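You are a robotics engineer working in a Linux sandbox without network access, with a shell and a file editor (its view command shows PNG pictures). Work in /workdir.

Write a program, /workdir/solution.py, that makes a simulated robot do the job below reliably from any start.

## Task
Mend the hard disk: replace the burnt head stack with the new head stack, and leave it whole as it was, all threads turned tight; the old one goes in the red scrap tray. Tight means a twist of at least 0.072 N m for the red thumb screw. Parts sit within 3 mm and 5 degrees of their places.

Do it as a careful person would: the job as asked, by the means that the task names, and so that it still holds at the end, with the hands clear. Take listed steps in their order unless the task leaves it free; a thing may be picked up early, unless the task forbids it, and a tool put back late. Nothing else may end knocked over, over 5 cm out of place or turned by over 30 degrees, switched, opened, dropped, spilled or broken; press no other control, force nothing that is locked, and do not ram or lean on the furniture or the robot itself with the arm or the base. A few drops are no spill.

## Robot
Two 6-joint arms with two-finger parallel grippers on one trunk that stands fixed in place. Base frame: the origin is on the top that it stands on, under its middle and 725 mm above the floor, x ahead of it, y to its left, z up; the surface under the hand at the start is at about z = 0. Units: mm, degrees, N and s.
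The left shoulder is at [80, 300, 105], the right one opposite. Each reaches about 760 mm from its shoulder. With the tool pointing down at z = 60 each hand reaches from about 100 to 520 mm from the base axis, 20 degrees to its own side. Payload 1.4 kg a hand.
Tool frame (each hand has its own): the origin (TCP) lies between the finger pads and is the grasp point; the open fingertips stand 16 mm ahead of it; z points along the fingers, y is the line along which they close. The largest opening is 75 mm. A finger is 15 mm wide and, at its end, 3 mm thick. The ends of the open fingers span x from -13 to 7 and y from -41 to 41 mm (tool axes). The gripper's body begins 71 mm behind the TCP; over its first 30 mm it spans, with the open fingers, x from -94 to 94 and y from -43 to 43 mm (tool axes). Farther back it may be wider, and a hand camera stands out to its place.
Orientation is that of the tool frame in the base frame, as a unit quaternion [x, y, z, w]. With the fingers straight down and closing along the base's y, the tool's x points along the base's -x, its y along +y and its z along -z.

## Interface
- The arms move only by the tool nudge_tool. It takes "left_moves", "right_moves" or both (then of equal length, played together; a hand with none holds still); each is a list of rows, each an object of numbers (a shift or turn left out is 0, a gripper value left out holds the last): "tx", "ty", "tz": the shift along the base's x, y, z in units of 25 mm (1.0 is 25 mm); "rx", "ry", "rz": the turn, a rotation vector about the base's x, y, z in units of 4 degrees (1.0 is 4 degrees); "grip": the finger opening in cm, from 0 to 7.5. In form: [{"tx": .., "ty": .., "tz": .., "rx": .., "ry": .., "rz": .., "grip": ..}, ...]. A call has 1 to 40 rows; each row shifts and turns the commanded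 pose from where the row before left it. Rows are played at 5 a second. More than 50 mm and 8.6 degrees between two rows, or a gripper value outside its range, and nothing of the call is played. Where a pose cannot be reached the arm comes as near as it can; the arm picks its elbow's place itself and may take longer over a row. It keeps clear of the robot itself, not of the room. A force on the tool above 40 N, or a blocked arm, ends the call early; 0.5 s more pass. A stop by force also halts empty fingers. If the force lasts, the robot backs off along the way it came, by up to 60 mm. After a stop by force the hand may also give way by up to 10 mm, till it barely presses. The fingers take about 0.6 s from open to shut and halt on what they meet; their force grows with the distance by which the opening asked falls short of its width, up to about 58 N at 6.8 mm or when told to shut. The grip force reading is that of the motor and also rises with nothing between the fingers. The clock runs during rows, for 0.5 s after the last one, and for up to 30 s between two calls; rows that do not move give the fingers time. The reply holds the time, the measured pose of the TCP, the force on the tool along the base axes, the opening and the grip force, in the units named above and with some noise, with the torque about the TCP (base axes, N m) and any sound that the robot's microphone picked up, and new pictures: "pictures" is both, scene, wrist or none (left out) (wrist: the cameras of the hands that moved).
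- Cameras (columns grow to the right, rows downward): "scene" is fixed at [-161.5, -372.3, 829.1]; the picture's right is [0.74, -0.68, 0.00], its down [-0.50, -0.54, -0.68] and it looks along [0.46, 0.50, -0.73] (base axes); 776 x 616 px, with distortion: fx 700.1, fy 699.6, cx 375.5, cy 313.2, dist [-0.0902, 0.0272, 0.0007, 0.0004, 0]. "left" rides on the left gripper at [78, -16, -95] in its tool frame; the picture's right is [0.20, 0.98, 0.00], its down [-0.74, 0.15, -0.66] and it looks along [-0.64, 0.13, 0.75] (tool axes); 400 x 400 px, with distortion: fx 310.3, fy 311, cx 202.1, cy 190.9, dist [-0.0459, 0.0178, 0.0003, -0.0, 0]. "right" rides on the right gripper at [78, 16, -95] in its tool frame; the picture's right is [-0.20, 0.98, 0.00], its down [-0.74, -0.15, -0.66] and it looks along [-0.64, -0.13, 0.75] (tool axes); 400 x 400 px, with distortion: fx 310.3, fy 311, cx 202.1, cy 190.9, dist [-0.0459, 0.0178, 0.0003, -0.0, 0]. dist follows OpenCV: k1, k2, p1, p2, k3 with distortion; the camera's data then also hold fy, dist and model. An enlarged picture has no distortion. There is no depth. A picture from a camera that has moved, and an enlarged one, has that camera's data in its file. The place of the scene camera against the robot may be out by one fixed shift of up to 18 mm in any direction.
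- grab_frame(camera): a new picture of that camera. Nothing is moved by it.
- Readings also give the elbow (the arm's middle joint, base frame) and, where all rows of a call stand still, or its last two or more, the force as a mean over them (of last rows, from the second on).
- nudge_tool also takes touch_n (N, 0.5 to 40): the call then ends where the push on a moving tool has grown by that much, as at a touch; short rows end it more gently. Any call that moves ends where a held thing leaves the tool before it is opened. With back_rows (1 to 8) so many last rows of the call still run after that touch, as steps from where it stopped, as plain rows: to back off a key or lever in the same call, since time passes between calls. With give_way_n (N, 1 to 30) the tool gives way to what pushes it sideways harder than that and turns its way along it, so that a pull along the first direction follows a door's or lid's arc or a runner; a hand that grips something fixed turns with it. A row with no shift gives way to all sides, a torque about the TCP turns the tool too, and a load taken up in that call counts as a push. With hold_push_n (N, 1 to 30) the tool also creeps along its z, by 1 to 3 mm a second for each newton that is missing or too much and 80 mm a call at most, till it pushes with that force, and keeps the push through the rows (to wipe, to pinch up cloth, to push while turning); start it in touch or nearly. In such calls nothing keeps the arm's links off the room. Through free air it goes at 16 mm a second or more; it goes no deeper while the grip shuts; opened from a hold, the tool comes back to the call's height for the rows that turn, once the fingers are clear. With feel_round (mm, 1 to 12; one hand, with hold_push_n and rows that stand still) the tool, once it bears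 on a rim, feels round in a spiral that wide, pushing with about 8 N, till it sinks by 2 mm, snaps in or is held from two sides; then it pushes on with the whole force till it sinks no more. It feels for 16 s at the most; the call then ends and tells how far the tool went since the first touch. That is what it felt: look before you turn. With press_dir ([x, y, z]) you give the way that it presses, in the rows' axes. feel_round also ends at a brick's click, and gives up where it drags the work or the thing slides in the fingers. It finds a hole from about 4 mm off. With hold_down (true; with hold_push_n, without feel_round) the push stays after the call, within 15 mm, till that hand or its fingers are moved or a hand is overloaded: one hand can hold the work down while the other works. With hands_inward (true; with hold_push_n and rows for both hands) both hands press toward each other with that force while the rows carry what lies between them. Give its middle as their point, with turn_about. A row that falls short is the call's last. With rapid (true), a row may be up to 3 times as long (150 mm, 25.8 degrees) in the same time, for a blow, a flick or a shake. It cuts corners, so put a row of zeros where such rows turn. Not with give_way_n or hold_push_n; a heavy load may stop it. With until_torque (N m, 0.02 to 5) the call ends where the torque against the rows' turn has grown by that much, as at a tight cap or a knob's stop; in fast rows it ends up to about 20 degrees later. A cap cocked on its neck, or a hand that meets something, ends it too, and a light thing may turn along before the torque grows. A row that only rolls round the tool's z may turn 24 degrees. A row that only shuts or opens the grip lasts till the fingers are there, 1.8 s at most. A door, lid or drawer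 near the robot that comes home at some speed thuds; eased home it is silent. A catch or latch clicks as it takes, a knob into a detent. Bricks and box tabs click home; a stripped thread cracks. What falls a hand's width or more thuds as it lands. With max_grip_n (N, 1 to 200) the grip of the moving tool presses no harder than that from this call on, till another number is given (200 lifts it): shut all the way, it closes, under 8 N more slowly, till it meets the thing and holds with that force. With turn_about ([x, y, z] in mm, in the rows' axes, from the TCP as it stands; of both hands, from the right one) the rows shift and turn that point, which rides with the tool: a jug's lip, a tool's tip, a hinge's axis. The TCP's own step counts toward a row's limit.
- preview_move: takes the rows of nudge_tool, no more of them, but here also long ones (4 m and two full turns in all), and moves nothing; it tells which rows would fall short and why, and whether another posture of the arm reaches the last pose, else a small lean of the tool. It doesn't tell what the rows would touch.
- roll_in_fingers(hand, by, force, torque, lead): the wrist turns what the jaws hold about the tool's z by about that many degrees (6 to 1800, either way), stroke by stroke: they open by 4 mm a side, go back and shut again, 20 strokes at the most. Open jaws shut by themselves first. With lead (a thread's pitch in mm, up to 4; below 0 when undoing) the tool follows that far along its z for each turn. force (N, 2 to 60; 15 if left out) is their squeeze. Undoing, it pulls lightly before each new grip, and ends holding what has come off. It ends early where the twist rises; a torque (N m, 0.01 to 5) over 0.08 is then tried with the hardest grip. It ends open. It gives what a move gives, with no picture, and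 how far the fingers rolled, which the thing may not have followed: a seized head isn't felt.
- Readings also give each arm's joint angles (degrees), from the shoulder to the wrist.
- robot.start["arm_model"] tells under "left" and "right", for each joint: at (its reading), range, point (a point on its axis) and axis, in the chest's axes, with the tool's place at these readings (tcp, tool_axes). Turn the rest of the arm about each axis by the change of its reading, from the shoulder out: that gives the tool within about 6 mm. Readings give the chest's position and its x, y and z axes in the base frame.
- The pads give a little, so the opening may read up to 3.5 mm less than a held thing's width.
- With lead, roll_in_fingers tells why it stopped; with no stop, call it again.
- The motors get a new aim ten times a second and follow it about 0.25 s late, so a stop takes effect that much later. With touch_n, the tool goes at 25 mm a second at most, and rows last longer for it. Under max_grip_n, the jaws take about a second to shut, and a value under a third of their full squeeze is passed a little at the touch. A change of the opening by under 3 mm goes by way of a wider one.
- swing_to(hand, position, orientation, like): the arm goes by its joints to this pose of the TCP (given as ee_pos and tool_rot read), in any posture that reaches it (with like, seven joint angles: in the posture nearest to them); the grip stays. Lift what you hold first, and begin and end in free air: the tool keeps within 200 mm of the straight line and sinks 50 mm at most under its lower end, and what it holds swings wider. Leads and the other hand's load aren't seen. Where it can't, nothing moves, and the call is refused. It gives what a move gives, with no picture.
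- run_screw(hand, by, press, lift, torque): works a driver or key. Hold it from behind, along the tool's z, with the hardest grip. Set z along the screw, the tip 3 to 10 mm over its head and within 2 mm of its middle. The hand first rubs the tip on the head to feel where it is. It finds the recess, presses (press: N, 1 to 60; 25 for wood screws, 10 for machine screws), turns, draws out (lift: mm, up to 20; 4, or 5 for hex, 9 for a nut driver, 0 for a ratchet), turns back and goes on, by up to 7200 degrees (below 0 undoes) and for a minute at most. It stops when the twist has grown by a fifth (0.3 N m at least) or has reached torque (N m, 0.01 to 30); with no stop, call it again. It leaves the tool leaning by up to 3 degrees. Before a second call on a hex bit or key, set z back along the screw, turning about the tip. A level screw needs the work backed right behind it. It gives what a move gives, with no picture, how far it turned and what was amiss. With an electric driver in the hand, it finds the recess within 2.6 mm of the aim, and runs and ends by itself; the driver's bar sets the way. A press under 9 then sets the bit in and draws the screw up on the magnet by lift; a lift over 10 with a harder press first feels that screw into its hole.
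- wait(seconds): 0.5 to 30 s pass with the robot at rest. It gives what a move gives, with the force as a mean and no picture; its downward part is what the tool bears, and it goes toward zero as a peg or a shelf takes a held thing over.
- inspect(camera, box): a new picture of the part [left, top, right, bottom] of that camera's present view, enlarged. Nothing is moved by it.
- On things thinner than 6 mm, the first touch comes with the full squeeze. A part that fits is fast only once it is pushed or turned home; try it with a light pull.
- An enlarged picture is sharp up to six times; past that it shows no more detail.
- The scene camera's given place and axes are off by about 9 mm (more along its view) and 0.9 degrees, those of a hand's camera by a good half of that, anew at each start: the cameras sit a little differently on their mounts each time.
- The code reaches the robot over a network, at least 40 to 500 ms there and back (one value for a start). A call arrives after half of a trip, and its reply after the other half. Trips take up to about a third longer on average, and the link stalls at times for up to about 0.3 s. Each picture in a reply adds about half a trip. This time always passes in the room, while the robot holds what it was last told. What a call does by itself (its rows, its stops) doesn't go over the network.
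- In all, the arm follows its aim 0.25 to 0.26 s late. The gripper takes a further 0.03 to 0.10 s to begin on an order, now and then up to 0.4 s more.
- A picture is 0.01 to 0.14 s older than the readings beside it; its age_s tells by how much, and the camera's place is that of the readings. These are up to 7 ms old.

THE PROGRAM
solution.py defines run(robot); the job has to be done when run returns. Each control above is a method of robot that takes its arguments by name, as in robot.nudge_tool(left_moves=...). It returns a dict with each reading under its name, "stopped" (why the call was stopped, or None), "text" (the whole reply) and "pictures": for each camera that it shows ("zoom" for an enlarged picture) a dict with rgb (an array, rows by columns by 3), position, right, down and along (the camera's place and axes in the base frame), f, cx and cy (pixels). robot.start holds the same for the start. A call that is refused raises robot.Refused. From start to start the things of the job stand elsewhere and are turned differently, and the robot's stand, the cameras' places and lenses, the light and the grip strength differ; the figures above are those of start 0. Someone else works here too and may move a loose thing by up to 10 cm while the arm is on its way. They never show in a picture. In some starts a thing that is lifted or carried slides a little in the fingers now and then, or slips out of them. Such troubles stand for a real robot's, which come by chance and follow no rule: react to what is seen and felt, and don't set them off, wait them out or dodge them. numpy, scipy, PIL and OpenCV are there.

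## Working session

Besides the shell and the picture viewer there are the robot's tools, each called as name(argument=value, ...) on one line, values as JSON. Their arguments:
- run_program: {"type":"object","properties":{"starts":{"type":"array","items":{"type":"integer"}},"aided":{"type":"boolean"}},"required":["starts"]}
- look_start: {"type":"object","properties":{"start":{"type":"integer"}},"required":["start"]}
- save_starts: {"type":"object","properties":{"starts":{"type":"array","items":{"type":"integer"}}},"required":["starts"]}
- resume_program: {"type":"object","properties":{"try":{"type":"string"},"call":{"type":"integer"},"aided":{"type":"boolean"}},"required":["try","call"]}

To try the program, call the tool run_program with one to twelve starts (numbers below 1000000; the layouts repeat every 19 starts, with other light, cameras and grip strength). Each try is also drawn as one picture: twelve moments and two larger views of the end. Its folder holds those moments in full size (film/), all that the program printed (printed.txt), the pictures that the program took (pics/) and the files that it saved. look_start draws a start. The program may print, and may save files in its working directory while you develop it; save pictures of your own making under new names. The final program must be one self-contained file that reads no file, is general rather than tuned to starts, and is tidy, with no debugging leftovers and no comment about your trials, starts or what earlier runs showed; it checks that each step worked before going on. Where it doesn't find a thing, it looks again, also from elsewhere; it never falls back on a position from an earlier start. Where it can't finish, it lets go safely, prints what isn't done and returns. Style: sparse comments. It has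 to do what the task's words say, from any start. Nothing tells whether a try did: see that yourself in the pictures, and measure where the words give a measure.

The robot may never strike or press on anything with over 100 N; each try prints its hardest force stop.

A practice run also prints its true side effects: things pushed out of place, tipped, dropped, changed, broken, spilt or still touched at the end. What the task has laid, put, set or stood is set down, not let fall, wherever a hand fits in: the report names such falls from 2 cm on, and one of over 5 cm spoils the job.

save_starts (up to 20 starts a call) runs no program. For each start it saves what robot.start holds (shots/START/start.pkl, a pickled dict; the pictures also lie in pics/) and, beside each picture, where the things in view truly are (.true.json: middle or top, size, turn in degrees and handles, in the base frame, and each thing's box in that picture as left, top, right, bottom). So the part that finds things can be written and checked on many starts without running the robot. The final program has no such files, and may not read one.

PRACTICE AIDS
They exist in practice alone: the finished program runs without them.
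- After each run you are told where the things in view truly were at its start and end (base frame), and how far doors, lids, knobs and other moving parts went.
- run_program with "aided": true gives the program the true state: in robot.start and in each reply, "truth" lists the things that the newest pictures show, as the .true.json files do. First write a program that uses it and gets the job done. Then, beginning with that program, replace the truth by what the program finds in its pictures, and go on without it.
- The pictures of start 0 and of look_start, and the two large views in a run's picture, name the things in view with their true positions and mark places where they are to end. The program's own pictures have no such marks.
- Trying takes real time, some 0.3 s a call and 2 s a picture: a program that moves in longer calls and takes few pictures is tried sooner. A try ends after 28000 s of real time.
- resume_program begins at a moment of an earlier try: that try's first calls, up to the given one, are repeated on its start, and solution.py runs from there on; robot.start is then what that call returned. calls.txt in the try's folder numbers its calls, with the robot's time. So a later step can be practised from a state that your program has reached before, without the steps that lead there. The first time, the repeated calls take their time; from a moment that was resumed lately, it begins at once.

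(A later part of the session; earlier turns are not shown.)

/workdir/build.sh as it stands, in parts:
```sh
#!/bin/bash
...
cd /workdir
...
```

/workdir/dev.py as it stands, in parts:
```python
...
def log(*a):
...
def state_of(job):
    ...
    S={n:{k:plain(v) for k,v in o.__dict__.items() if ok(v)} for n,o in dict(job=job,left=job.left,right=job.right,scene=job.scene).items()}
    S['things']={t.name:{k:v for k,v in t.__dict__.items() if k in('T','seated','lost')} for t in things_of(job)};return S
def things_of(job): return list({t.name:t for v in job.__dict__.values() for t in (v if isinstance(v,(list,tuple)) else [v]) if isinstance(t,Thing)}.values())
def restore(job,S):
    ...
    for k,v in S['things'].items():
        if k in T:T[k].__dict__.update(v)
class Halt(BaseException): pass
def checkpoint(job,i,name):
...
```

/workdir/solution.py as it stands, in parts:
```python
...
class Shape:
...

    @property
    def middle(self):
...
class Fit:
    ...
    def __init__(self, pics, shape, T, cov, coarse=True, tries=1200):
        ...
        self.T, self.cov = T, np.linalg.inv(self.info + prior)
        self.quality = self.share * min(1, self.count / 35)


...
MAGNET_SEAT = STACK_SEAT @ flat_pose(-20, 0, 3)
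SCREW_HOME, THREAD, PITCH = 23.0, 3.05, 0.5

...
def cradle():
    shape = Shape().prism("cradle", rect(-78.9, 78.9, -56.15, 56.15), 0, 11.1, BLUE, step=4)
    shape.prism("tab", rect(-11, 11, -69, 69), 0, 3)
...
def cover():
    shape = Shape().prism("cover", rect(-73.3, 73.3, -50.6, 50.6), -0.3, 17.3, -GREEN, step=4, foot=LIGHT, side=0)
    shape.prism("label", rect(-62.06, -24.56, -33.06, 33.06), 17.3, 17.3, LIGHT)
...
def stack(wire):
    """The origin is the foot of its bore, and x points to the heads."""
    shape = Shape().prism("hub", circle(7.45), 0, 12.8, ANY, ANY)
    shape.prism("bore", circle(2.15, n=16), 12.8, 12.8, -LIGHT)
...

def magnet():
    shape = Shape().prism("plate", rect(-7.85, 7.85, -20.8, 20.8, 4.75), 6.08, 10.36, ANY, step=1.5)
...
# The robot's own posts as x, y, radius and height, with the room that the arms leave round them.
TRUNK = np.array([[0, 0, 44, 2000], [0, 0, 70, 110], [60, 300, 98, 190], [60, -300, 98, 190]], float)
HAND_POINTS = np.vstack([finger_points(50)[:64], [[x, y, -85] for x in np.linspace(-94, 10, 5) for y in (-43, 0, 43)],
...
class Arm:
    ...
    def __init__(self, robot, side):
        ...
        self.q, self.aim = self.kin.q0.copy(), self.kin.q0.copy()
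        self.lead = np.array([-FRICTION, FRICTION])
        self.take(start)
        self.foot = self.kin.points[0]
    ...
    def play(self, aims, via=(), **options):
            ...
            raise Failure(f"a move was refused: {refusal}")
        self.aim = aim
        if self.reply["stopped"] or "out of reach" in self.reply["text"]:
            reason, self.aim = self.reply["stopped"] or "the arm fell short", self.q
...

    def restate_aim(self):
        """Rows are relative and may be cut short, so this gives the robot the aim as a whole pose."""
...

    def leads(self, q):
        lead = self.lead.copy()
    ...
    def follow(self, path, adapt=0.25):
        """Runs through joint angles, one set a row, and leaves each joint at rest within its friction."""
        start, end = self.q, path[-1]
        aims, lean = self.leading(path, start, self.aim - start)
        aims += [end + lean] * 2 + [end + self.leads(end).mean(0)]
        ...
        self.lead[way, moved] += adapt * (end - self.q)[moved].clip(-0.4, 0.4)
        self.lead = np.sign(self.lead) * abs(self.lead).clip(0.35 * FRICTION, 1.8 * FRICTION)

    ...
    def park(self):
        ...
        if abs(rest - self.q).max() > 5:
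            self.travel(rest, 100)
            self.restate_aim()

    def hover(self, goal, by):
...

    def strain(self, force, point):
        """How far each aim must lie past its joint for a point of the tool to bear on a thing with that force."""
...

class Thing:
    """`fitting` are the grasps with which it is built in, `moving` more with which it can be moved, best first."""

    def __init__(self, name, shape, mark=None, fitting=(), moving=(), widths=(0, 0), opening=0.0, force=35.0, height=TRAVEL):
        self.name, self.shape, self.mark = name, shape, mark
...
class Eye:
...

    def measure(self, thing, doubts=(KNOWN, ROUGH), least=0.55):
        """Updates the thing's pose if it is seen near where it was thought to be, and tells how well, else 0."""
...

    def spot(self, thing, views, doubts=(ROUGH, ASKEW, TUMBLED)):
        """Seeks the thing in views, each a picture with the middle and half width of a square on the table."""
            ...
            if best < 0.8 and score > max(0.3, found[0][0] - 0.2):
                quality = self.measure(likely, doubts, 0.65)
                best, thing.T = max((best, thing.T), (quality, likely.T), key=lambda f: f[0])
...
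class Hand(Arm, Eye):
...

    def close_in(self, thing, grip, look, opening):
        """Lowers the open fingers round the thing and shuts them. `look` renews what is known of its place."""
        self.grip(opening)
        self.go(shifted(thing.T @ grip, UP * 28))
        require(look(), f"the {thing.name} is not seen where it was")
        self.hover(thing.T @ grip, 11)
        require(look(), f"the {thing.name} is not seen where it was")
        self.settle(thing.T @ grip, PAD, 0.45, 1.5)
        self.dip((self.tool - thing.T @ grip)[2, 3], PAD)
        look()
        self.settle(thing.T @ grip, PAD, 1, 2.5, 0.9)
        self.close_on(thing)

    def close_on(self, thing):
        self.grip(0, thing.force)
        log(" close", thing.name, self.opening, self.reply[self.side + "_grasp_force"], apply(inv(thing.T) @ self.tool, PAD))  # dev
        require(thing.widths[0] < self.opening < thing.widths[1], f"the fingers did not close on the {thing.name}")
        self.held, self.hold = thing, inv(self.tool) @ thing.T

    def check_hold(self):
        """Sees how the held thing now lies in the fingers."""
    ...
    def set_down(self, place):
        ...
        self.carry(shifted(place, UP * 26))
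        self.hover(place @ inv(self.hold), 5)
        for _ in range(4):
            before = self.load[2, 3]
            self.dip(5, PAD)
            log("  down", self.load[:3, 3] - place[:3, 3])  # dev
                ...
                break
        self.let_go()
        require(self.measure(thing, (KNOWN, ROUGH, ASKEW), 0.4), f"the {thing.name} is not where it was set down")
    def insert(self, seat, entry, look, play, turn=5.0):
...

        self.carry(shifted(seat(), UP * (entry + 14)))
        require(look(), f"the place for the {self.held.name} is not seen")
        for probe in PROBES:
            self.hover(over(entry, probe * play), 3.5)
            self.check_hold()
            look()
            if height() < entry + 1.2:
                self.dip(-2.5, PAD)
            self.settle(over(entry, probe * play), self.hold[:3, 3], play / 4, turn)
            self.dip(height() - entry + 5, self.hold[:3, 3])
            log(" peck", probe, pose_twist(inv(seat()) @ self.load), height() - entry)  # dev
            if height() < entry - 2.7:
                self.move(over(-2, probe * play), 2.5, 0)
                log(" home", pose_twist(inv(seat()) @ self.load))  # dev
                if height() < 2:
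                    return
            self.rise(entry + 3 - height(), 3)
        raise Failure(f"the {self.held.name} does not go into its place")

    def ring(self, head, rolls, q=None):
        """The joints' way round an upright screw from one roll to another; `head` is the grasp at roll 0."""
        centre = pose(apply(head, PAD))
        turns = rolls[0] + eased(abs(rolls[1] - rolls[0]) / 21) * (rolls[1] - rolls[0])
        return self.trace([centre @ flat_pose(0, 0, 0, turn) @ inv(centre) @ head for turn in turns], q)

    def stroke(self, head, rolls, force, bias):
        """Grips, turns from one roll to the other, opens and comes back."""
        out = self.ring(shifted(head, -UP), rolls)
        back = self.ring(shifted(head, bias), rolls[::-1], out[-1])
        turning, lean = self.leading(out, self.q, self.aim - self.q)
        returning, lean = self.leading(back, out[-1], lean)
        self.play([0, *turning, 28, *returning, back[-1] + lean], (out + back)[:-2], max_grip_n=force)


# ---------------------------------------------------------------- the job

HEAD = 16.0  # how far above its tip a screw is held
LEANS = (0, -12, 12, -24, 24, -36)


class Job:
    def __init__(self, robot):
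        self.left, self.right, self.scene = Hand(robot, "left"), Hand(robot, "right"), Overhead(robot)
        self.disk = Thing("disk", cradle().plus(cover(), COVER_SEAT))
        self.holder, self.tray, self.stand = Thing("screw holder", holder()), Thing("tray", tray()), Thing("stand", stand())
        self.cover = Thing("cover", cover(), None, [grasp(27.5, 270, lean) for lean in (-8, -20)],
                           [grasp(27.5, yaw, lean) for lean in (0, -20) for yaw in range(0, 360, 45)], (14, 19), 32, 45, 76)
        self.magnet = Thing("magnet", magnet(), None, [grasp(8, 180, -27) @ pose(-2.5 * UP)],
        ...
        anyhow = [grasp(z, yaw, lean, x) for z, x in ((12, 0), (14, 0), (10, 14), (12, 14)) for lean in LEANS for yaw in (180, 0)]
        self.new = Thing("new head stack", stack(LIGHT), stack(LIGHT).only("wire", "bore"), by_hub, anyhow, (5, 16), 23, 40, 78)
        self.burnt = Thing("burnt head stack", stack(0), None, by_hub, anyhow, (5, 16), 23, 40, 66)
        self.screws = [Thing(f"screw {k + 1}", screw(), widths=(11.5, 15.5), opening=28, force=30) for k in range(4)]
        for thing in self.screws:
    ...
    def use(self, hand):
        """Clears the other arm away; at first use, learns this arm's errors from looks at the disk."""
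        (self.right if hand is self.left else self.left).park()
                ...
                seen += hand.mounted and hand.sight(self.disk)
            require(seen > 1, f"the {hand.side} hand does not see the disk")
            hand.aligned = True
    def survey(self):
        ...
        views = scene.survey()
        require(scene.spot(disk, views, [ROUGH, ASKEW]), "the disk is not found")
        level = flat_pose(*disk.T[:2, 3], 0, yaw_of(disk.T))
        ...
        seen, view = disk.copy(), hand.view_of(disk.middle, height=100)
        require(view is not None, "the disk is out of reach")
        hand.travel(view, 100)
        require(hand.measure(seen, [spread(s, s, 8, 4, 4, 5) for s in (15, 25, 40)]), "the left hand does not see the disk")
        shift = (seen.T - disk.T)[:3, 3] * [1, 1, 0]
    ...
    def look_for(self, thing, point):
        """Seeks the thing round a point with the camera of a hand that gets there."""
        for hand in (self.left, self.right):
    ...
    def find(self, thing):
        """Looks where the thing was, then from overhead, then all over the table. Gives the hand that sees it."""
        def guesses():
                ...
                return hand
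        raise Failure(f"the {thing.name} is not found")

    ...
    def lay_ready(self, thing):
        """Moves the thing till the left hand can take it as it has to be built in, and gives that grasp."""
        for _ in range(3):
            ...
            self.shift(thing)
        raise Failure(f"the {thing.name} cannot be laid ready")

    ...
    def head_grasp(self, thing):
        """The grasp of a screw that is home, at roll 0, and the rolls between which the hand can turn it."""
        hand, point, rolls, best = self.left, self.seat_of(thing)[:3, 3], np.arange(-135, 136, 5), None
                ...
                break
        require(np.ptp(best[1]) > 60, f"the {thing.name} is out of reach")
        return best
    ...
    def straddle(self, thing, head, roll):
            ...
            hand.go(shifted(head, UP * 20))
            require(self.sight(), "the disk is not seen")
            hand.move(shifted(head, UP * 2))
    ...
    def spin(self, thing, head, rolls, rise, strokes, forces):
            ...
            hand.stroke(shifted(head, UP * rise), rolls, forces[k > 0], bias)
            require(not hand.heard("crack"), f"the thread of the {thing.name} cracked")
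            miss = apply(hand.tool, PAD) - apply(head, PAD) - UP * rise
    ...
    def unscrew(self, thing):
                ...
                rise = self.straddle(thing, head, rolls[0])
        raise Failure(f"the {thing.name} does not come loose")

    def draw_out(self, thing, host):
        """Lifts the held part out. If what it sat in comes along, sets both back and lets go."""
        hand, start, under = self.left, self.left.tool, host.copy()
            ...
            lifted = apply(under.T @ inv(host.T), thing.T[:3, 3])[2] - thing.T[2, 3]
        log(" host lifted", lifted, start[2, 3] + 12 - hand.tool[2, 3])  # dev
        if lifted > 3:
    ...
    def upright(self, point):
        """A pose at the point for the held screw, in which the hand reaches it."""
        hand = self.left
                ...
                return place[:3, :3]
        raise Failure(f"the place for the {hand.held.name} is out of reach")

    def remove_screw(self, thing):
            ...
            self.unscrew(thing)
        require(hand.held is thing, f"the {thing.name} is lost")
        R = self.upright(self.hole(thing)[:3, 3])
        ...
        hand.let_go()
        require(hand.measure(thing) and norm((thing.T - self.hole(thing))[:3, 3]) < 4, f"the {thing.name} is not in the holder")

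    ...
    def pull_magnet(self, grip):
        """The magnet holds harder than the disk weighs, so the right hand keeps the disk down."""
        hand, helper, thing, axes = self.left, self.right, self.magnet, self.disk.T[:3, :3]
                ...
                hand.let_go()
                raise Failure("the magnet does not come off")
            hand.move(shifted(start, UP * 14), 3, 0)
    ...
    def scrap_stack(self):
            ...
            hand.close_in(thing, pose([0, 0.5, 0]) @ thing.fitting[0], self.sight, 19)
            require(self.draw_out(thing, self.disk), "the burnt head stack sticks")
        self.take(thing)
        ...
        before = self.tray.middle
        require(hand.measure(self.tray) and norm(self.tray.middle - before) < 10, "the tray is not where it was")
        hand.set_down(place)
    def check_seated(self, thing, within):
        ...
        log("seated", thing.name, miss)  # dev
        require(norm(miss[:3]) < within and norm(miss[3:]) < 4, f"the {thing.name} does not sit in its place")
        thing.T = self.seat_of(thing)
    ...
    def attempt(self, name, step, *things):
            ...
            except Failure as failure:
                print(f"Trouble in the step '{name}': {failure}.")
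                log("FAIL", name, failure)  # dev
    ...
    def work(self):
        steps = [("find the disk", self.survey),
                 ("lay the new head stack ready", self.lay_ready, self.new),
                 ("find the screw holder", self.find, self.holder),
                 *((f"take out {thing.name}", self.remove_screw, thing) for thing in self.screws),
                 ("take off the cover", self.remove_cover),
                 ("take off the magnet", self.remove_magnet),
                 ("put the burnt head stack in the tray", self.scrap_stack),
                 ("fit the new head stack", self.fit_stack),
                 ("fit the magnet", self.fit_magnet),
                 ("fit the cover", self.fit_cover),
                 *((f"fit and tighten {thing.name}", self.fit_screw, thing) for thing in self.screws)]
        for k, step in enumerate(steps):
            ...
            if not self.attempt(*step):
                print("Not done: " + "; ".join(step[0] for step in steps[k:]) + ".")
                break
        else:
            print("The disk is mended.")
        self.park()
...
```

View /workdir/v/a.jpg

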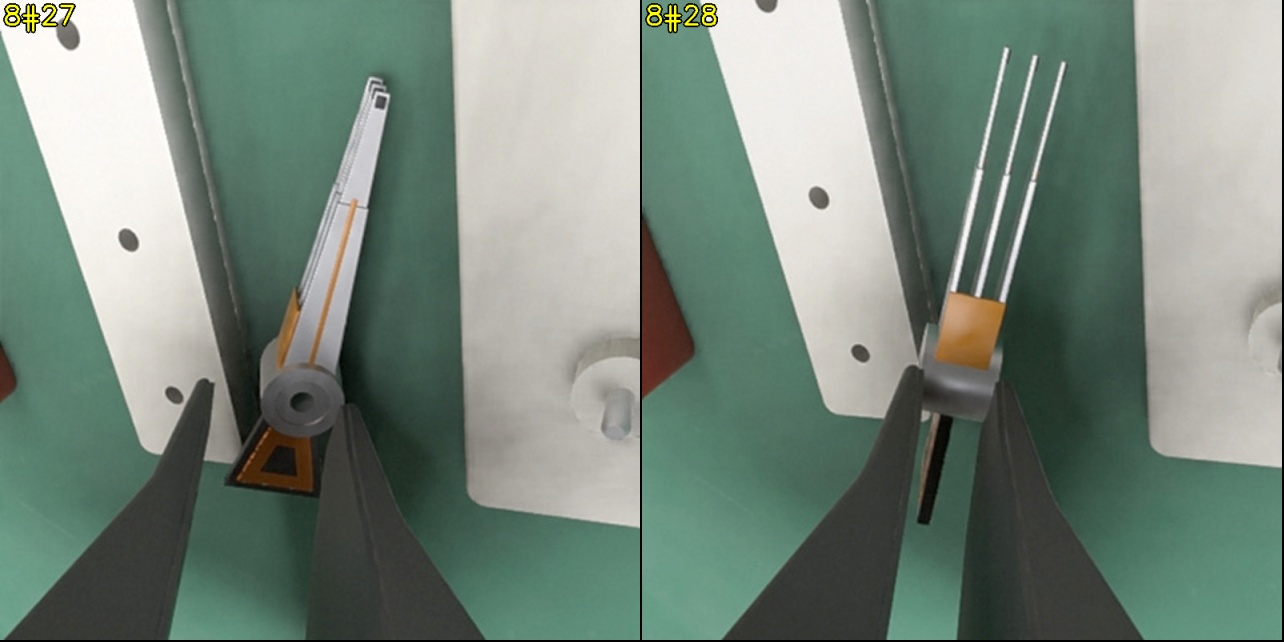

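```bash
cd /workdir && cp -r src src_024 && python3 - <<'E'
from ed import sub
sub('b_', '''        self.quality = self.share * min(1, self.count / 35)
''','''        self.quality = self.share * min(1, self.count / 40)
''')
sub('c_', ('    shape = Shape().prism("hub"','def magnet'), '''    shape = Shape().prism("hub", circle(7.53), 0, 12.75, ANY, ANY)
    shape.prism("bore", circle(2.14, n=16), 12.75, 12.75, -LIGHT)
    shape.prism("arms", wedge(5, 4.91, 51.82, 0.93), 2.28, 10.75, ANY, side=0, step=2)
    shape.prism("coil", wedge(-26.59, 10.36, -6, 4.69), 6.94, 7.61, ANY, side=0, step=2)
    shape.prism("wire", wedge(-24.91, 8.16, -10.15, 4.03), 7.61, 7.61, wire, step=1.3)
    return shape.prism("wire", wedge(-21.56, 3.96, -14.21, 1.72), 7.61, 7.61, -wire, step=1.3)


''',
'0, 11.1, BLUE, step=4)','0, 11.1, BLUE, step=3)',
'-GREEN, step=4, foot','-GREEN, step=2.5, foot',
'[60, 300, 98, 190], [60, -300, 98, 190]','[60, 300, 90, 190], [60, -300, 90, 190]')
sub('d_',
'''        self.lead = np.array([-FRICTION, FRICTION])
''','''        self.lead, self.played = np.array([-FRICTION, FRICTION]), 0
''',
'''        self.aim = aim
        if''','''        self.aim, self.played = aim, self.played + len(rows) + 5
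        if''',
('    def restate_aim','    def leads'),'''    def restate_aim(self, after=0):
        """Rows are relative, so their small errors add up. This gives the robot the aim as a whole pose."""
        if self.played > after:
            T, self.played = self.kin.read(self.aim)[0], 0
            with contextlib.suppress(self.robot.Refused):
                self.take(self.robot.swing_to(hand=self.side, position=T[:3, 3].tolist(), like=np.insert(self.aim, 2, 0).tolist(),
                                              orientation=Rotation.from_matrix(T[:3, :3]).as_quat().tolist()))

''',
'''        start, end = self.q, path[-1]
''','''        self.restate_aim(100)
        start, end = self.q, path[-1]
''',
'clip(0.35 * FRICTION, 1.8 * FRICTION)','clip(0.2 * FRICTION, 2.2 * FRICTION)',
'''            self.travel(rest, 100)
            self.restate_aim()
''','''            self.travel(rest, 100)
''',
'''    def strain(self''','''    def sink(self, by, point):
        """Lowers a point of the tool by at least that much, unless it is held up. Tells whether it got there."""
        level = apply(self.tool, point)[2]
        goal = level - by
        while level > goal:
            before, step = level, np.clip(level - goal + 2, 4, 7.5)
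            self.dip(step, point)
            level = apply(self.tool, point)[2]
            if before - level < 0.35 * step:
                break
        return level <= goal

    def strain(self''')
sub('e_',
('    def __init__(self, name, shape, mark','    @property'),'''    def __init__(self, name, shape, fitting=(), moving=(), widths=(0, 0), opening=0, force=0, height=TRAVEL, spare=(0, 0, 0)):
        self.name, self.shape = name, shape
        self.fitting, self.moving = list(fitting), [*fitting, *moving]
        self.widths, self.opening, self.force, self.height, self.spare = widths, opening, force, height, spare
        self.T = self.host = self.mark = self.showing = None
        self.undone = 0.0

''',
('    def measure(self','    def spot'),'''    def measure(self, thing, doubts=(KNOWN, ROUGH), least=0.55, points=0):
        """Updates the thing's pose if it is seen near where it was thought to be, and tells how well, else 0."""
        fit = best_fit([self.close_up(thing)], thing.showing or thing.shape, inv(self.camera) @ thing.T, doubts)
        log("  measure", self.name, thing.name, fit.quality, fit.count, pose_twist(inv(thing.T) @ self.camera @ fit.T))  # dev
        if fit.quality < least or fit.count < points:
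            return 0
        thing.T = self.camera @ fit.T
        return fit.quality

''',
'self.measure(likely, doubts, 0.65)','self.measure(likely, doubts, 0.66, 70)',
('    def close_in(self','    def close_on'),'''    def close_in(self, thing, grip, look, opening):
        """Lowers the open fingers round the thing and shuts them. `look` renews what is known of its place."""
        def over(height):
            return thing.T @ pose(UP * height) @ grip

        self.grip(opening)
        self.go(shifted(over(5), UP * 23))
        require(look(), f"the {thing.name} is not seen where it was")
        self.hover(over(5), 6)
        require(look(), f"the {thing.name} is not seen where it was")
        self.settle(over(5), PAD, 0.45, 1.5)
        self.dip((self.tool - over(0))[2, 3], PAD)
        before = thing.T
        look()
        moved = pose_twist(inv(before) @ thing.T)
        require(norm(moved[:3]) < 4 and norm(moved[3:]) < 8, f"the {thing.name} moved")
        self.settle(over(0), PAD, 1, 2.5, 0.9)
        self.close_on(thing)

''',
('        self.hover(place @ inv(self.hold), 5)','        self.let_go()'),'''        self.hover(place @ inv(self.hold), 5)
        self.sink(15, PAD)
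        log("  down", self.load[:3, 3] - place[:3, 3])  # dev
''',
('        self.carry(shifted(seat(), UP * (entry + 14)))','    def ring'),'''        self.carry(shifted(seat(), UP * (entry + 14)))
        require(look(), f"the place for the {self.held.name} is not seen")
        for aside in play * np.array(PROBES):
            self.hover(over(entry, aside), 3.5)
            self.check_hold()
            for _ in range(3):
                look()
                if height() < entry + 1.2:
                    self.dip(-2.5, PAD)
                before = self.load
                self.settle(over(entry, aside), self.hold[:3, 3], play / 4, turn)
                if norm((self.load - before)[:2, 3]) < 1.5:
                    break
            entered = self.sink(height() - entry + 2.7, self.hold[:3, 3])
            log(" peck", aside, pose_twist(inv(seat()) @ self.load), height() - entry)  # dev
            if entered:
                self.move(over(-2, aside), 2.5, 0)
                self.sink(height() - 1.5, self.hold[:3, 3])
                self.check_hold()
                log(" home", pose_twist(inv(seat()) @ self.load))  # dev
                if height() < 2 and tilt_of(self.load) < 6:
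                    return
            self.rise(entry + 3 - height(), 3)
        raise Failure(f"the {self.held.name} does not go into its place")

''',
'def ring(self, head, rolls, q=None):','def ring(self, head, rolls, q=None, pace=21):',
'eased(abs(rolls[1] - rolls[0]) / 21)','eased(abs(rolls[1] - rolls[0]) / pace)',
'''        out = self.ring(shifted(head, -UP), rolls)
''','''        self.restate_aim(100)
        out = self.ring(shifted(head, -UP), rolls)
''',
'''max_grip_n=force)
''','''max_grip_n=force)

    def twist(self, head, roll, force):
        """Turns on slowly with that grip and then without. Gives the torque, from how far the wrist trails its aim."""
        lags = []
        self.restate_aim()
        for k in range(6):
            if k % 4 == 0:
                self.grip(7 * k, force)
            path = self.ring(head, (roll - 14 * k, roll - 14 * k - 14), pace=6)
            aims, lean = self.leading(path, self.q, self.aim - self.q)
            self.play(aims + [path[-1] + lean], path)
            lags.append(abs(self.aim - self.q)[ROLL])
        log(" twist", force, np.array(lags))  # dev
        return (np.mean(sorted(lags[:4])[2:]) - np.mean(lags[4:])) * STIFFNESS[ROLL] / 1000
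''')
E
cat > src/f_job.py <<'E'
# ---------------------------------------------------------------- the job

HEAD = 16.0  # how far above its tip a screw is held
IDLE = 10.0  # degrees of a stroke that the screw does not follow
TIGHT = 0.095  # N m, with a margin over what is asked
LEANS = (0, -12, 12, -24, 24, -36, 36)
TRIES = 3


class Job:
    def __init__(self, robot):
        self.left, self.right, self.scene = Hand(robot, "left"), Hand(robot, "right"), Overhead(robot)
        self.disk = Thing("disk", cradle().plus(cover(), COVER_SEAT))
        self.holder, self.tray, self.stand = Thing("screw holder", holder()), Thing("tray", tray()), Thing("stand", stand())
        self.cover = Thing("cover", cover(), [grasp(27.5, 270, lean) for lean in (-8, -20)],
                           [grasp(27.5, yaw, lean) for lean in (0, -20) for yaw in range(0, 360, 45)],
                           (14, 19), 32, 45, 76, (0, -135, 0))
        self.magnet = Thing("magnet", magnet(), [grasp(8, 180, -27) @ pose(-2.5 * UP)],
                            [grasp(10, yaw, lean) for lean in LEANS for yaw in (180, 0)], (38, 43), 52, 50, 64, (-115, 0, 0))
        by_hub = [grasp(12.3, 180, x=-2.5)]
        anyhow = [grasp(z, yaw, lean, x) for z, x in ((12, 0), (14, 0), (10, 14), (12, 14)) for lean in LEANS for yaw in (180, 0)]
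        self.new = Thing("new head stack", stack(LIGHT), by_hub, anyhow, (5, 16), 23, 40, 78, (-110, 100, 0))
        self.new.mark = self.new.shape.only("wire", "bore")
        self.burnt = Thing("burnt head stack", stack(0), by_hub, anyhow, (5, 16), 23, 40, 66, (-110, 100, 0))
        self.screws = [Thing(f"screw {k + 1}", screw(), widths=(11.5, 15.5), opening=28, force=30) for k in range(4)]
        self.failures = 0

    @property
    def things(self):
        return [self.disk, self.holder, self.tray, self.stand, self.cover, self.magnet, self.new, self.burnt, *self.screws]

    def seats(self):
        return [(self.cover, COVER_SEAT), (self.magnet, MAGNET_SEAT), (self.burnt, STACK_SEAT @ PARKED), (self.new, STACK_SEAT @ PARKED),
                *((thing, flat_pose(*post, SCREW_HOME)) for thing, post in zip(self.screws, POSTS))]

    def seat_of(self, thing):
        return self.disk.T @ dict(self.seats())[thing]

    def hole(self, thing):
        return self.holder.T @ pose([HOLDER_HOLES[self.screws.index(thing)], 0, 4])

    def note(self, thing, host):
        """Notes what the thing now sits in, if anything, and keeps the shapes of disk and holder in step."""
        thing.host, shut = host, (host if thing is self.cover else self.cover.host) is self.disk
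        self.disk.shape, self.holder.shape = cradle() if shut else body(), holder()
        for part, seat in self.seats():
            if part.host is self.disk and (part is self.cover or part in self.screws or not shut):
                self.disk.shape = self.disk.shape.plus(part.shape, seat, part is self.cover)
            elif part.host is self.holder:
                self.holder.shape = self.holder.shape.plus(part.shape, inv(self.holder.T) @ self.hole(part), False)
        if thing in self.screws:
            thing.showing = host and thing.shape.only("head")

    # ---- finding things

    def park(self):
        for hand in (self.right, self.left):
            if not hand.held:
                hand.park()

    def use(self, hand):
        """Clears the other arm away; at first use, learns this arm's errors from looks at the disk."""
        (self.right if hand is self.left else self.left).park()
        if not hand.aligned:
            views = [hand.view_of(self.disk.middle, [roll], 90) for roll in (0, 65, -65)]
            seen = 0
            for view in (view for view in views if view is not None):
                hand.travel(view, 100)
                hand.find_mount()
                seen += hand.mounted and hand.sight(self.disk)
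            require(seen > 1, f"the {hand.side} hand does not see the disk")
            hand.aligned = True

    def sight(self):
        return self.left.sight(self.disk)

    def survey(self):
        disk, scene, hand = self.disk, self.scene, self.left
        hand.find_mount()
        self.right.find_mount()
        self.park()
        views = scene.survey()
        require(scene.spot(disk, views, [ROUGH, ASKEW]), "the disk is not found")
        level = flat_pose(*disk.T[:2, 3], 0, yaw_of(disk.T))
        scene.camera, disk.T = level @ inv(disk.T) @ scene.camera, level
        for thing in (self.holder, self.tray, self.stand, self.new):
            scene.spot(thing, views)
        seen, view = disk.copy(), hand.view_of(disk.middle, height=100)
        require(view is not None, "the disk is out of reach")
        hand.travel(view, 100)
        require(hand.measure(seen, [spread(s, s, 8, 4, 4, 5) for s in (15, 25, 40)]), "the left hand does not see the disk")
        shift = (seen.T - disk.T)[:3, 3] * [1, 1, 0]
        scene.camera = shifted(scene.camera, shift)
        for thing in self.things:
            thing.T = None if thing.T is None else shifted(thing.T, shift)
        for thing in (self.cover, self.magnet, self.burnt, *self.screws):
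            thing.T = self.seat_of(thing)
            self.note(thing, disk)
        self.use(hand)

    def look_for(self, thing, point):
        """Seeks the thing round a point with the camera of a hand that gets there."""
        for hand in (self.left, self.right)[:1 if self.left.held else 2]:
            view = hand.view_of(point)
            if view is not None:
                self.use(hand)
                hand.travel(view)
                if thing.T is not None and norm(thing.middle - point) < 20 and hand.measure(thing, (ROUGH, ASKEW, TUMBLED), 0.8, 70):
                    return hand
                pic = hand.picture()
                return hand if hand.spot(thing, [(pic, point + 60 * heading(a), 45) for a in range(45, 360, 90)]) else None

    def find(self, thing):
        """Looks where the thing was, then from overhead, then all over the table. Gives the hand that sees it."""
        def guesses():
            if thing.T is not None:
                yield thing.middle
            self.park()
            if self.scene.spot(thing, self.scene.survey()):
                yield thing.middle
            tour = [apply(self.disk.T, [x, y, 0]) for y in range(240, -250, -120) for x in (-130, 0, 130)[::(-1) ** (y // 120 % 2)]]
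            for point in tour:
                if self.look_for(thing, point):
                    yield thing.middle

        for point in guesses():
            hand = self.look_for(thing, point)
            if hand:
                return hand
        raise Failure(f"the {thing.name} is not found")

    # ---- moving loose things

    def usable(self, hand, thing, grasps):
        """The grasps that the hand reaches with room for its fingers, each after its cost, the best first."""
        others = [other for other in self.things if other is not thing and other.T is not None and not other.host
                  and other.distance(thing.middle) < 130]
        rated = []
        for rank, grip in enumerate(grasps):
            tool = thing.T @ grip
            points = apply(tool, np.vstack([finger_points(thing.opening), finger_points(thing.widths[1]), HAND_POINTS[64:]]))
            room = min([points[:, 2].min() + 1] + [other.distance(points) for other in others])
            if room > 0.5 and hand.reaches(tool):
                rated.append((rank / len(grasps) + max(0, 2.5 - room) + 4 * (1 + tool[2, 2]), grip))
        return sorted(rated, key=lambda r: r[0])

    def free_place(self, thing, ways):
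        """The first of the ways (hand and grasp) that reaches a bare spot where the thing is handy, and that spot."""
        self.park()
        room, near = self.scene.bare_mat(), apply(self.disk.T, thing.spare)
        grid = np.array([[x, y, 0.0] for x in range(90, 480, 15) for y in range(-240, 380, 15)])
        outline = np.vstack([s * thing.shape.rows[::3, :3] for s in (1, 0.75, 0.5, 0.25)])
        yaws = yaw_of(self.seat_of(thing)) + np.array([0, 25, -25, 50, 90, -60, 120, 150])
        places = [(norm(p - near) + 8 * rank, p, yaw) for rank, yaw in enumerate(yaws)
                  for p in grid[room(grid[:, None] + outline @ rotz(yaw).T).min(1) > 14]]
        places = [flat_pose(*p, yaw) for _, p, yaw in sorted(places, key=lambda p: p[0])]
        for hand, grip in ways:
            for place in places:
                if hand.reaches(place @ grip) and any(all(self.left.reaches(shifted(place, 5 * heading(a)) @ fitting)
                                                          for a in (0, 120, 240)) for fitting in thing.fitting):
                    log("place", hand.side, pose_twist(grip @ pose(PAD, DOWN)), "to", place[:2, 3], yaw_of(place))  # dev
                    return hand, grip, place
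        raise Failure(f"no hand can move the {thing.name} to a free spot")

    def pick(self, hand, thing, grip):
        self.use(hand)
        hand.close_in(thing, grip, lambda: hand.measure(thing, (KNOWN, ROUGH, ASKEW)), thing.opening)
        hand.rise(20)
        hand.check_hold()
        self.note(thing, None)

    def put_aside(self):
        for hand in (self.right, self.left):
            if hand.held:
                hand.set_down(self.free_place(hand.held, [(hand, inv(hand.hold))])[2])

    def lay_ready(self, thing):
        """Moves the thing till the left hand can take it as it has to be built in, and gives that grasp."""
        self.put_aside()
        for _ in range(3):
            hand = self.find(thing)
            for other in (self.holder, self.stand, self.tray):
                if other.T is not None and other.distance(thing.middle) < 40:
                    hand.measure(other)
            fitting = self.usable(self.left, thing, thing.fitting)
            if fitting and fitting[0][0] < 1 and tilt_of(thing.T) < 6 and thing.T[2, 3] < 8:
                return fitting[0][1]
            ways = sorted(((cost + 0.3 * (hand is self.right), hand, grip) for hand in (self.left, self.right)
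                           for cost, grip in self.usable(hand, thing, thing.moving)), key=lambda way: way[0])
            log("ways", len(ways), [round(float(w[0]), 2) for w in ways[:5]])  # dev
            first = min(self.failures, len(ways) - 1)
            hand, grip, place = self.free_place(thing, [way[1:] for way in ways[first:first + 8]])
            self.pick(hand, thing, grip)
            hand.set_down(place)
        raise Failure(f"the {thing.name} cannot be laid ready")

    def take(self, thing):
        self.pick(self.left, thing, self.lay_ready(thing))

    def draw_out(self, thing, host):
        """Lifts the held part out. If what it sat in comes along, sets both back and lets go."""
        hand, start, before = self.left, self.left.tool, host.copy()
        seen = hand.measure(before)
        hand.rise(9, 2)
        if hand.tool[2, 3] < start[2, 3] + 5:
            hand.dip(-3, PAD)
        after, gained = before.copy(), hand.tool[2, 3] - start[2, 3]
        lifted = 3.6
        if seen and hand.measure(after, (KNOWN, spread(2, 2, 4, 3, 3, 1))):
            lifted = apply(after.T @ inv(before.T), thing.T[:3, 3])[2] - thing.T[2, 3]
        log(" host lifted", lifted, "of", gained)  # dev
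        if lifted > gained / 2:
            hand.move(shifted(start, -UP), 2, 0)
            hand.sink(hand.tool[2, 3] - start[2, 3] - 0.5, PAD)
            hand.held = None
            hand.grip(thing.opening)
            return False
        self.note(thing, None)
        hand.move(shifted(start, UP * 18), 3, 0)
        hand.check_hold()
        return True

    # ---- screws

    def head_grasp(self, thing):
        """The grasp of a screw that is home, at roll 0, and the rolls between which the hand can turn it."""
        hand, point, rolls, best = self.left, self.seat_of(thing)[:3, 3], np.arange(-135, 136, 5), None
        for lean in (-8, -14, 0, 8):
            postures = [hand.posture(hand.facing(point + 3 * UP, roll) @ grasp(HEAD, lean=lean), 5) for roll in rolls]
            barred = rolls[[q is None for q in postures]]
            span = barred[barred < 0].max(initial=-140) + 5, barred[barred >= 0].min(initial=140) - 5
            if best is None or np.ptp(span) > np.ptp(best[1]) + 20:
                best = hand.facing(point) @ grasp(HEAD, lean=lean), span
            if np.ptp(best[1]) > 190:
                break
        log(" span", best[1])  # dev
        require(np.ptp(best[1]) > 80, f"the {thing.name} is out of reach")
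        return best

    def straddle(self, thing, head, roll):
        """Brings the open fingers round the head of a screw in the disk, and sees how far it stands above its tight place."""
        hand, seat = self.left, self.seat_of(thing)
        head = shifted(head, UP * thing.undone)
        goal = rolled(head, roll)
        if norm(apply(hand.tool, PAD) - apply(head, PAD)) > 6:
            hand.grip(thing.opening)
            hand.go(shifted(goal, UP * 20))
            self.sight()
            hand.move(shifted(goal, UP))
        now = wrap(bearing(hand.tool[:3, 1]) - bearing(head[:3, 1]))
        if abs(now - roll) > 8:
            hand.follow(hand.ring(head, (now, roll)))
        thing.T = shifted(seat, UP * thing.undone)
        require(self.sight() and hand.measure(thing, [spread(0.4, 0.4, 2, 0.5, 0.5, 0.01)]), f"the {thing.name} is not seen")
        log(" rise", thing.name, thing.T[:3, 3] - seat[:3, 3], thing.undone)  # dev
        hand.settle(goal, PAD, 0.8, 5, 1.2)
        return thing.T[2, 3] - seat[2, 3]

    def spin(self, thing, head, rolls, strokes, forces):
        hand, bias = self.left, np.zeros(3)
        lead = np.sign(rolls[1] - rolls[0]) * (np.ptp(rolls) - IDLE) / 360 * PITCH
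        for k in range(strokes):
            thing.undone = np.clip(thing.undone + lead, 0, THREAD)
            hand.stroke(shifted(head, UP * thing.undone), rolls, forces[k > 0], bias)
            require(not hand.heard("crack"), f"the thread of the {thing.name} cracked")
            miss = apply(hand.tool, PAD) - apply(head, PAD) - UP * thing.undone
            log("  stroke", miss)  # dev
            bias = (bias - 0.6 * miss).clip(-4, 4)

    def unscrew(self, thing):
        """The stroke that frees the screw does not let go of it, since a loose screw is easily flung out."""
        hand, (head, rolls) = self.left, self.head_grasp(thing)
        gain = np.ptp(rolls) - IDLE
        for _ in range(8):
            thing.undone = min(thing.undone, self.straddle(thing, head, rolls[0]) + 0.7)
            turn = (THREAD - thing.undone) / PITCH * 360 - gain / 2
            if turn > gain / 4:
                strokes = int(turn / gain) + 1
                self.spin(thing, head, (rolls[0], rolls[0] + turn / strokes + IDLE), strokes, (45, 25))
                continue
            hand.close_on(thing)
            hand.follow(hand.ring(shifted(head, UP * (THREAD - 0.5)), rolls), 0)
            if self.draw_out(thing, self.cover):
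                return
        raise Failure(f"the {thing.name} does not come loose")

    def upright(self, point, rolls):
        """A pose at the point for the held screw, in which the hand reaches it."""
        hand = self.left
        for roll in rolls:
            place = hand.facing(point, roll + 90 - bearing(inv(hand.hold)[:3, 1]))
            if hand.reaches(place @ inv(hand.hold)):
                return place[:3, :3]
        raise Failure(f"the place for the {hand.held.name} is out of reach")

    def stow(self, thing):
        hand = self.left
        if self.failures:
            self.find(self.holder)
        R = self.upright(self.hole(thing)[:3, 3], (0, 30, -30, 60, -60, 90, -90))
        hand.insert(lambda: pose(self.hole(thing)[:3, 3], R), 8, lambda: hand.measure(self.holder), 0.8)
        hand.let_go()
        self.note(thing, self.holder)
        if not hand.measure(thing) or norm((thing.T - self.hole(thing))[:3, 3]) > 4:
            self.note(thing, None)
            raise Failure(f"the {thing.name} is not in the holder")

    def remove_screw(self, thing):
        self.use(self.left)
        if thing.host is self.disk:
            self.unscrew(thing)
        if thing.host is None:
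            require(self.left.held is thing, f"the {thing.name} is lost")
            self.stow(thing)

    def fit_screw(self, thing):
        hand, mouth = self.left, self.seat_of(thing)[:3, 3] + UP * THREAD
        self.use(hand)
        head, rolls = self.head_grasp(thing)
        if thing.host is self.holder:
            if self.failures:
                self.find(self.holder)
            thing.T = hand.facing(self.hole(thing)[:3, 3])
            self.pick(hand, thing, inv(hand.facing(mouth - UP * THREAD)) @ head)
        if thing.host is None:
            require(hand.held is thing, f"the {thing.name} is lost")
            inward = self.disk.middle - mouth
            R = self.upright(mouth, sorted((0, 30, 60, 90), key=lambda roll: rolled(head, roll)[:3, 0] @ inward))
            hand.insert(lambda: pose(mouth, R), 4.7, self.sight, 0.8)
            now = wrap(bearing(hand.tool[:3, 1]) - bearing(head[:3, 1]))
            hand.follow(hand.ring(pose(mouth - 2 * UP, R) @ inv(hand.hold), (0, rolls[0] + 10 - now)), 0)
            hand.held, thing.undone = None, THREAD
            hand.grip(thing.opening)
            self.note(thing, self.disk)
        self.tighten(thing, head, rolls[::-1])

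    def tighten(self, thing, head, rolls):
        """The grip is so light that the fingers slide on the head before the thread is harmed."""
        hand, lead = self.left, (np.ptp(rolls) - IDLE) / 360 * PITCH
        rise = self.straddle(thing, head, rolls[0])
        for force in (23, 25, 29, 34):
            thing.undone = np.clip(rise, 0, THREAD)
            self.spin(thing, head, rolls, int(thing.undone / lead + 1.8), (14, 14))
            rise = self.straddle(thing, head, rolls[0])
            if rise < 1 and hand.twist(head, rolls[0], force) > TIGHT:
                return hand.rise(20)
        raise Failure(f"the {thing.name} does not get tight")

    # ---- cover, magnet and head stacks

    def remove(self, thing, take_off):
        hand = self.left
        if thing.host is self.disk:
            _, grip, place = self.free_place(thing, [(hand, grip) for grip in thing.fitting])
            take_off(grip)
            hand.check_hold()
            hand.set_down(place)
        else:
            self.lay_ready(thing)

    def lift_cover(self, grip):
        hand, thing = self.left, self.cover
        hand.close_in(thing, grip, self.sight, thing.opening)
        self.note(thing, None)
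        hand.rise(22, 3)

    def pull_magnet(self, grip):
        """The magnet holds harder than the disk weighs, so the right hand keeps the disk down."""
        hand, helper, thing, axes = self.left, self.right, self.magnet, self.disk.T[:3, :3]
        press = self.disk.T @ pose([-48, -42.5, 15.9], rotz(-97) @ rotm([0, 47, 0]) @ rotz(90) @ DOWN) @ pose(-TIP * UP)
        aside = shifted(press, axes @ [-8, -60, 45])
        self.use(helper)
        helper.grip(0, 10)
        helper.travel(aside)
        helper.sight(self.disk)
        hand.close_in(thing, grip, self.sight, thing.opening)
        for step in ([0, -6, 12], [0, 0, 4]):
            helper.move(shifted(press, axes @ step), 8)
            helper.sight(self.disk)
        helper.move(shifted(press, -UP), 3, 0)
        resting, start, slack = helper.aim, hand.tool, hand.aim
        try:
            helper.ease_to(resting + helper.strain(axes @ [0, 4, -18], TIP * UP), 8)
            pull = hand.strain(unit(2 * UP - start[:3, 2]), PAD)
            for force in range(5, 20):
                hand.ease_to(slack + force * pull, 1)
                log("  pull", force, (hand.tool - start)[:3, 3])  # dev
                if hand.heard("pop") or hand.tool[2, 3] > start[2, 3] + 4.5:
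                    break
            else:
                hand.ease_to(slack)
                hand.let_go()
                raise Failure("the magnet does not come off")
            hand.move(shifted(start, UP * 14), 3, 0)
            self.note(thing, None)
        finally:
            helper.ease_to(resting)
            helper.move(shifted(press, axes @ [0, -15, 15]))
            helper.move(aside)
        helper.park()

    def scrap_stack(self):
        hand, thing = self.left, self.burnt
        self.find(self.tray)
        self.use(hand)
        if thing.host is self.disk:
            hand.close_in(thing, pose([0, 0.3, 0]) @ thing.fitting[0], self.sight, 19)
            require(self.draw_out(thing, self.disk), "the burnt head stack sticks")
        if hand.held is not thing:
            self.take(thing)
        for roll in (0, 30, -30, 60, -60):
            place = hand.facing(np.r_[self.tray.middle[:2], 4], roll + 180) @ pose(thing.shape.middle * [-1, 0, 0])
            if hand.reaches(place @ inv(hand.hold)):
                break
        hand.carry(shifted(place, UP * 26))
        before = self.tray.middle
        require(hand.measure(self.tray) and norm(self.tray.middle - before) < 10, "the tray is not where it was")
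        hand.set_down(place)

    def fit(self, thing, put_in):
        hand, seat = self.left, self.seat_of(thing)
        if thing.host is None:
            self.take(thing)
            put_in(seat)
            hand.let_go()
            self.note(thing, self.disk)
        require(self.sight(), "the disk is not seen")
        seen = hand.measure(thing)
        miss = pose_twist(inv(seat) @ thing.T)
        log("seated", thing.name, miss)  # dev
        if not seen or norm(miss[:3]) > 2.5 or norm(miss[3:]) > 4:
            self.note(thing, None)
            raise Failure(f"the {thing.name} does not sit in its place")
        thing.T = seat

    def thread_stack(self, seat):
        self.left.insert(lambda: seat, 11, self.sight, 0.9, 0.5)

    def snap_magnet(self, seat):
        hand = self.left
        hand.insert(lambda: seat, 5, self.sight, 0.7, 0.6)
        slack = hand.aim
        for force in (4, 8, 12):
            hand.ease_to(slack + hand.strain(-force * unit(2 * UP - hand.tool[:3, 2]), PAD), 3)
            log("  push", force, pose_twist(inv(seat) @ hand.load))  # dev
        hand.ease_to(slack)

    def lower_cover(self, seat):
        self.left.insert(lambda: seat, 15, lambda: True, 1.3, 0.3)

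    # ---- the whole

    def recover(self):
        """Frees the hands after a failed step; a loose thing that is still in the fingers stays there."""
        for hand in (self.right, self.left):
            if hand.held and (hand.held.host or hand.opening < hand.held.widths[0]):
                hand.held = None
            if not hand.held and hand.tool[2, 3] < TRAVEL:
                hand.grip(min(hand.opening + 6, 75))
            if hand.tool[2, 3] < TRAVEL - 20:
                hand.rise(20)

    def attempt(self, name, step, *args):
        for self.failures in range(TRIES):
            try:
                step(*args)
                return True
            except Failure as failure:
                print(f"Trouble in the step '{name}': {failure}.")
                log("FAIL", name, failure)  # dev
                with contextlib.suppress(Failure):
                    self.recover()
        return False

    def work(self):
        steps = [("find the disk", self.survey),
                 ("lay the new head stack ready", self.lay_ready, self.new),
                 ("find the screw holder", self.find, self.holder),
                 *((f"take out {thing.name}", self.remove_screw, thing) for thing in self.screws),
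                 ("take off the cover", self.remove, self.cover, self.lift_cover),
                 ("take off the magnet", self.remove, self.magnet, self.pull_magnet),
                 ("put the burnt head stack in the tray", self.scrap_stack),
                 ("fit the new head stack", self.fit, self.new, self.thread_stack),
                 ("fit the magnet", self.fit, self.magnet, self.snap_magnet),
                 ("fit the cover", self.fit, self.cover, self.lower_cover),
                 *((f"fit and tighten {thing.name}", self.fit_screw, thing) for thing in self.screws)]
        for k, step in enumerate(steps):
            if not checkpoint(self, k, step[0]): continue  # dev
            if not self.attempt(*step):
                print("Not done: " + "; ".join(step[0] for step in steps[k:]) + ".")
                self.attempt("set down what is held", self.put_aside)
                break
        else:
            print("The disk is mended.")
        self.attempt("take the hands away", self.park)


def run(robot):
    Job(robot).work()
E
python3 - <<'E'
from ed import sub
sub('c_','''SCREW_HOME, THREAD, PITCH = 23.0, 3.05, 0.5''','''PARKED = flat_pose(0, 0.2, 0, 0.55)  # a head stack on its pivot, with the heads in the ramp
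SCREW_HOME, THREAD, PITCH = 23.0, 3.02, 0.5''')
sub('e_','''class Thing:''','''def rolled(tool, angle):
    """The tool's pose turned about the upright through the point between its fingers."""
    centre = pose(apply(tool, PAD))
    return centre @ flat_pose(0, 0, 0, angle) @ inv(centre) @ tool


class Thing:''',
'''        centre = pose(apply(head, PAD))
''','',
'[centre @ flat_pose(0, 0, 0, turn) @ inv(centre) @ head for turn in turns]','[rolled(head, turn) for turn in turns]')
sub('/workdir/dev.py',"{k:v for k,v in t.__dict__.items() if k in('T','seated','lost')}","{k:(v and v.name if k=='host' else v) for k,v in t.__dict__.items() if k in('T','host','undone')}",
'''        if k in T:T[k].__dict__.update(v)
''','''        if k in T:T[k].__dict__.update(v);T[k].host=T.get(v.get('host'))
    for t in (job.cover,*job.screws): job.note(t,t.host)
''')
E
cat exp/p5.py | head -40; ls shots | head -30; echo "DEV.update(stop=3)" > exp/r_stage.py; ./build.sh exp/r_stage.py; python3 -m pyflakes solution.py 2>&1 | head
```

```text
exec(open('exp/off.py').read())
D=load(sys.argv[1])
for i,(k,kw,r) in list(enumerate(D['rec']))[int(sys.argv[2]):int(sys.argv[3])]:
    if 'left_ee_pos' not in r: continue
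    m=[(s[0],np.round([sum(x.get(c,0) for x in kw[s+'_moves'])*(25 if c[0]=='t' else 4) for c in ('tx','ty','tz','rx','ry','rz')],1)) for s in('left','right') if s+'_moves' in kw]
    print(i,*(m[0] if m else [k]),*[r[s+c] for s in sys.argv[4:] for c in('_ee_pos','_wrist_force')],r['stopped'] or '')
0
1
10
11
12
13
14
15
16
17
18
19
2
3
4
5
6
7
8
9
python3.13: No module named pyflakes
```

```bash
cd /workdir && cat > exp/k1.py <<'E'
exec(open('exp/off.py').read())
C={0:(260,0),1:(310,0),3:(260,100),4:(310,50),6:(210,0),8:(310,100),12:(260,50)}
for s,c in C.items():
    r=Dummy();r.start=pickle.load(open(f'shots/{s}/start.pkl','rb'));j=Job(r)
    j.disk.T=flat_pose(*c,0,0);j.park=lambda:0;j.scene.picture=lambda:j.scene.wide
    out=[]
    for t in j.screws:
        h,sp=j.head_grasp(t);out.append((int(sp[0]),int(sp[1]),round(180-tilt_of(h))))
    t0=time.time()
    for t in (j.cover,j.magnet,j.new):
        _,g,p=j.free_place(t,[(j.left,g) for g in t.fitting]);out.append((*p[:2,3].astype(int).tolist(),round(yaw_of(p)),round(180-tilt_of(g)),j.left.reaches(j.seat_of(t)@g)))
    print(s,c,out,round(time.time()-t0,1))
E
python3 exp/k1.py
```

```text
0 (260, 0) [(-115, 115, 8), (-115, 115, 8), (-115, 115, 8), (-115, 115, 8), (255, -135, 0, 8, True), (150, 0, 69, 27, True), (165, 90, 70, 0, True)] 2.5
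1 (310, 0) [(-115, 115, 8), (-110, 110, 8), (-115, 115, 8), (-115, 115, 8), (165, 0, 90, 8, True), (195, 0, 69, 27, True), (195, 105, 70, 0, True)] 2.4
3 (260, 100) [(-115, 115, 8), (-115, 115, 8), (-115, 115, 8), (-115, 115, 8), (165, -60, 25, 8, True), (135, 105, 69, 27, True), (135, 165, 70, 0, True)] 2.2
4 (310, 50) [(-115, 115, 8), (-115, 115, 8), (-115, 115, 8), (-115, 115, 8), (150, -75, 25, 8, True), (180, 45, 69, 27, True), (195, 150, 95, 0, True)] 2.2
6 (210, 0) [(-115, 115, 8), (-115, 115, 8), (-115, 115, 8), (-115, 115, 8), (165, -165, 25, 8, True), (90, 0, 9, 27, True), (90, 105, 120, 0, True)] 2.9
8 (310, 100) [(-115, 115, 8), (-115, 115, 8), (-115, 115, 8), (-115, 115, 8), (315, -45, 0, 8, True), (180, 105, 69, 27, True), (195, 195, 70, 0, True)] 2.3
12 (260, 50) [(-115, 115, 8), (-115, 115, 8), (-115, 115, 8), (-115, 115, 8), (240, -75, 0, 8, True), (150, 45, 69, 27, True), (150, 150, 70, 0, True)] 2.3
```

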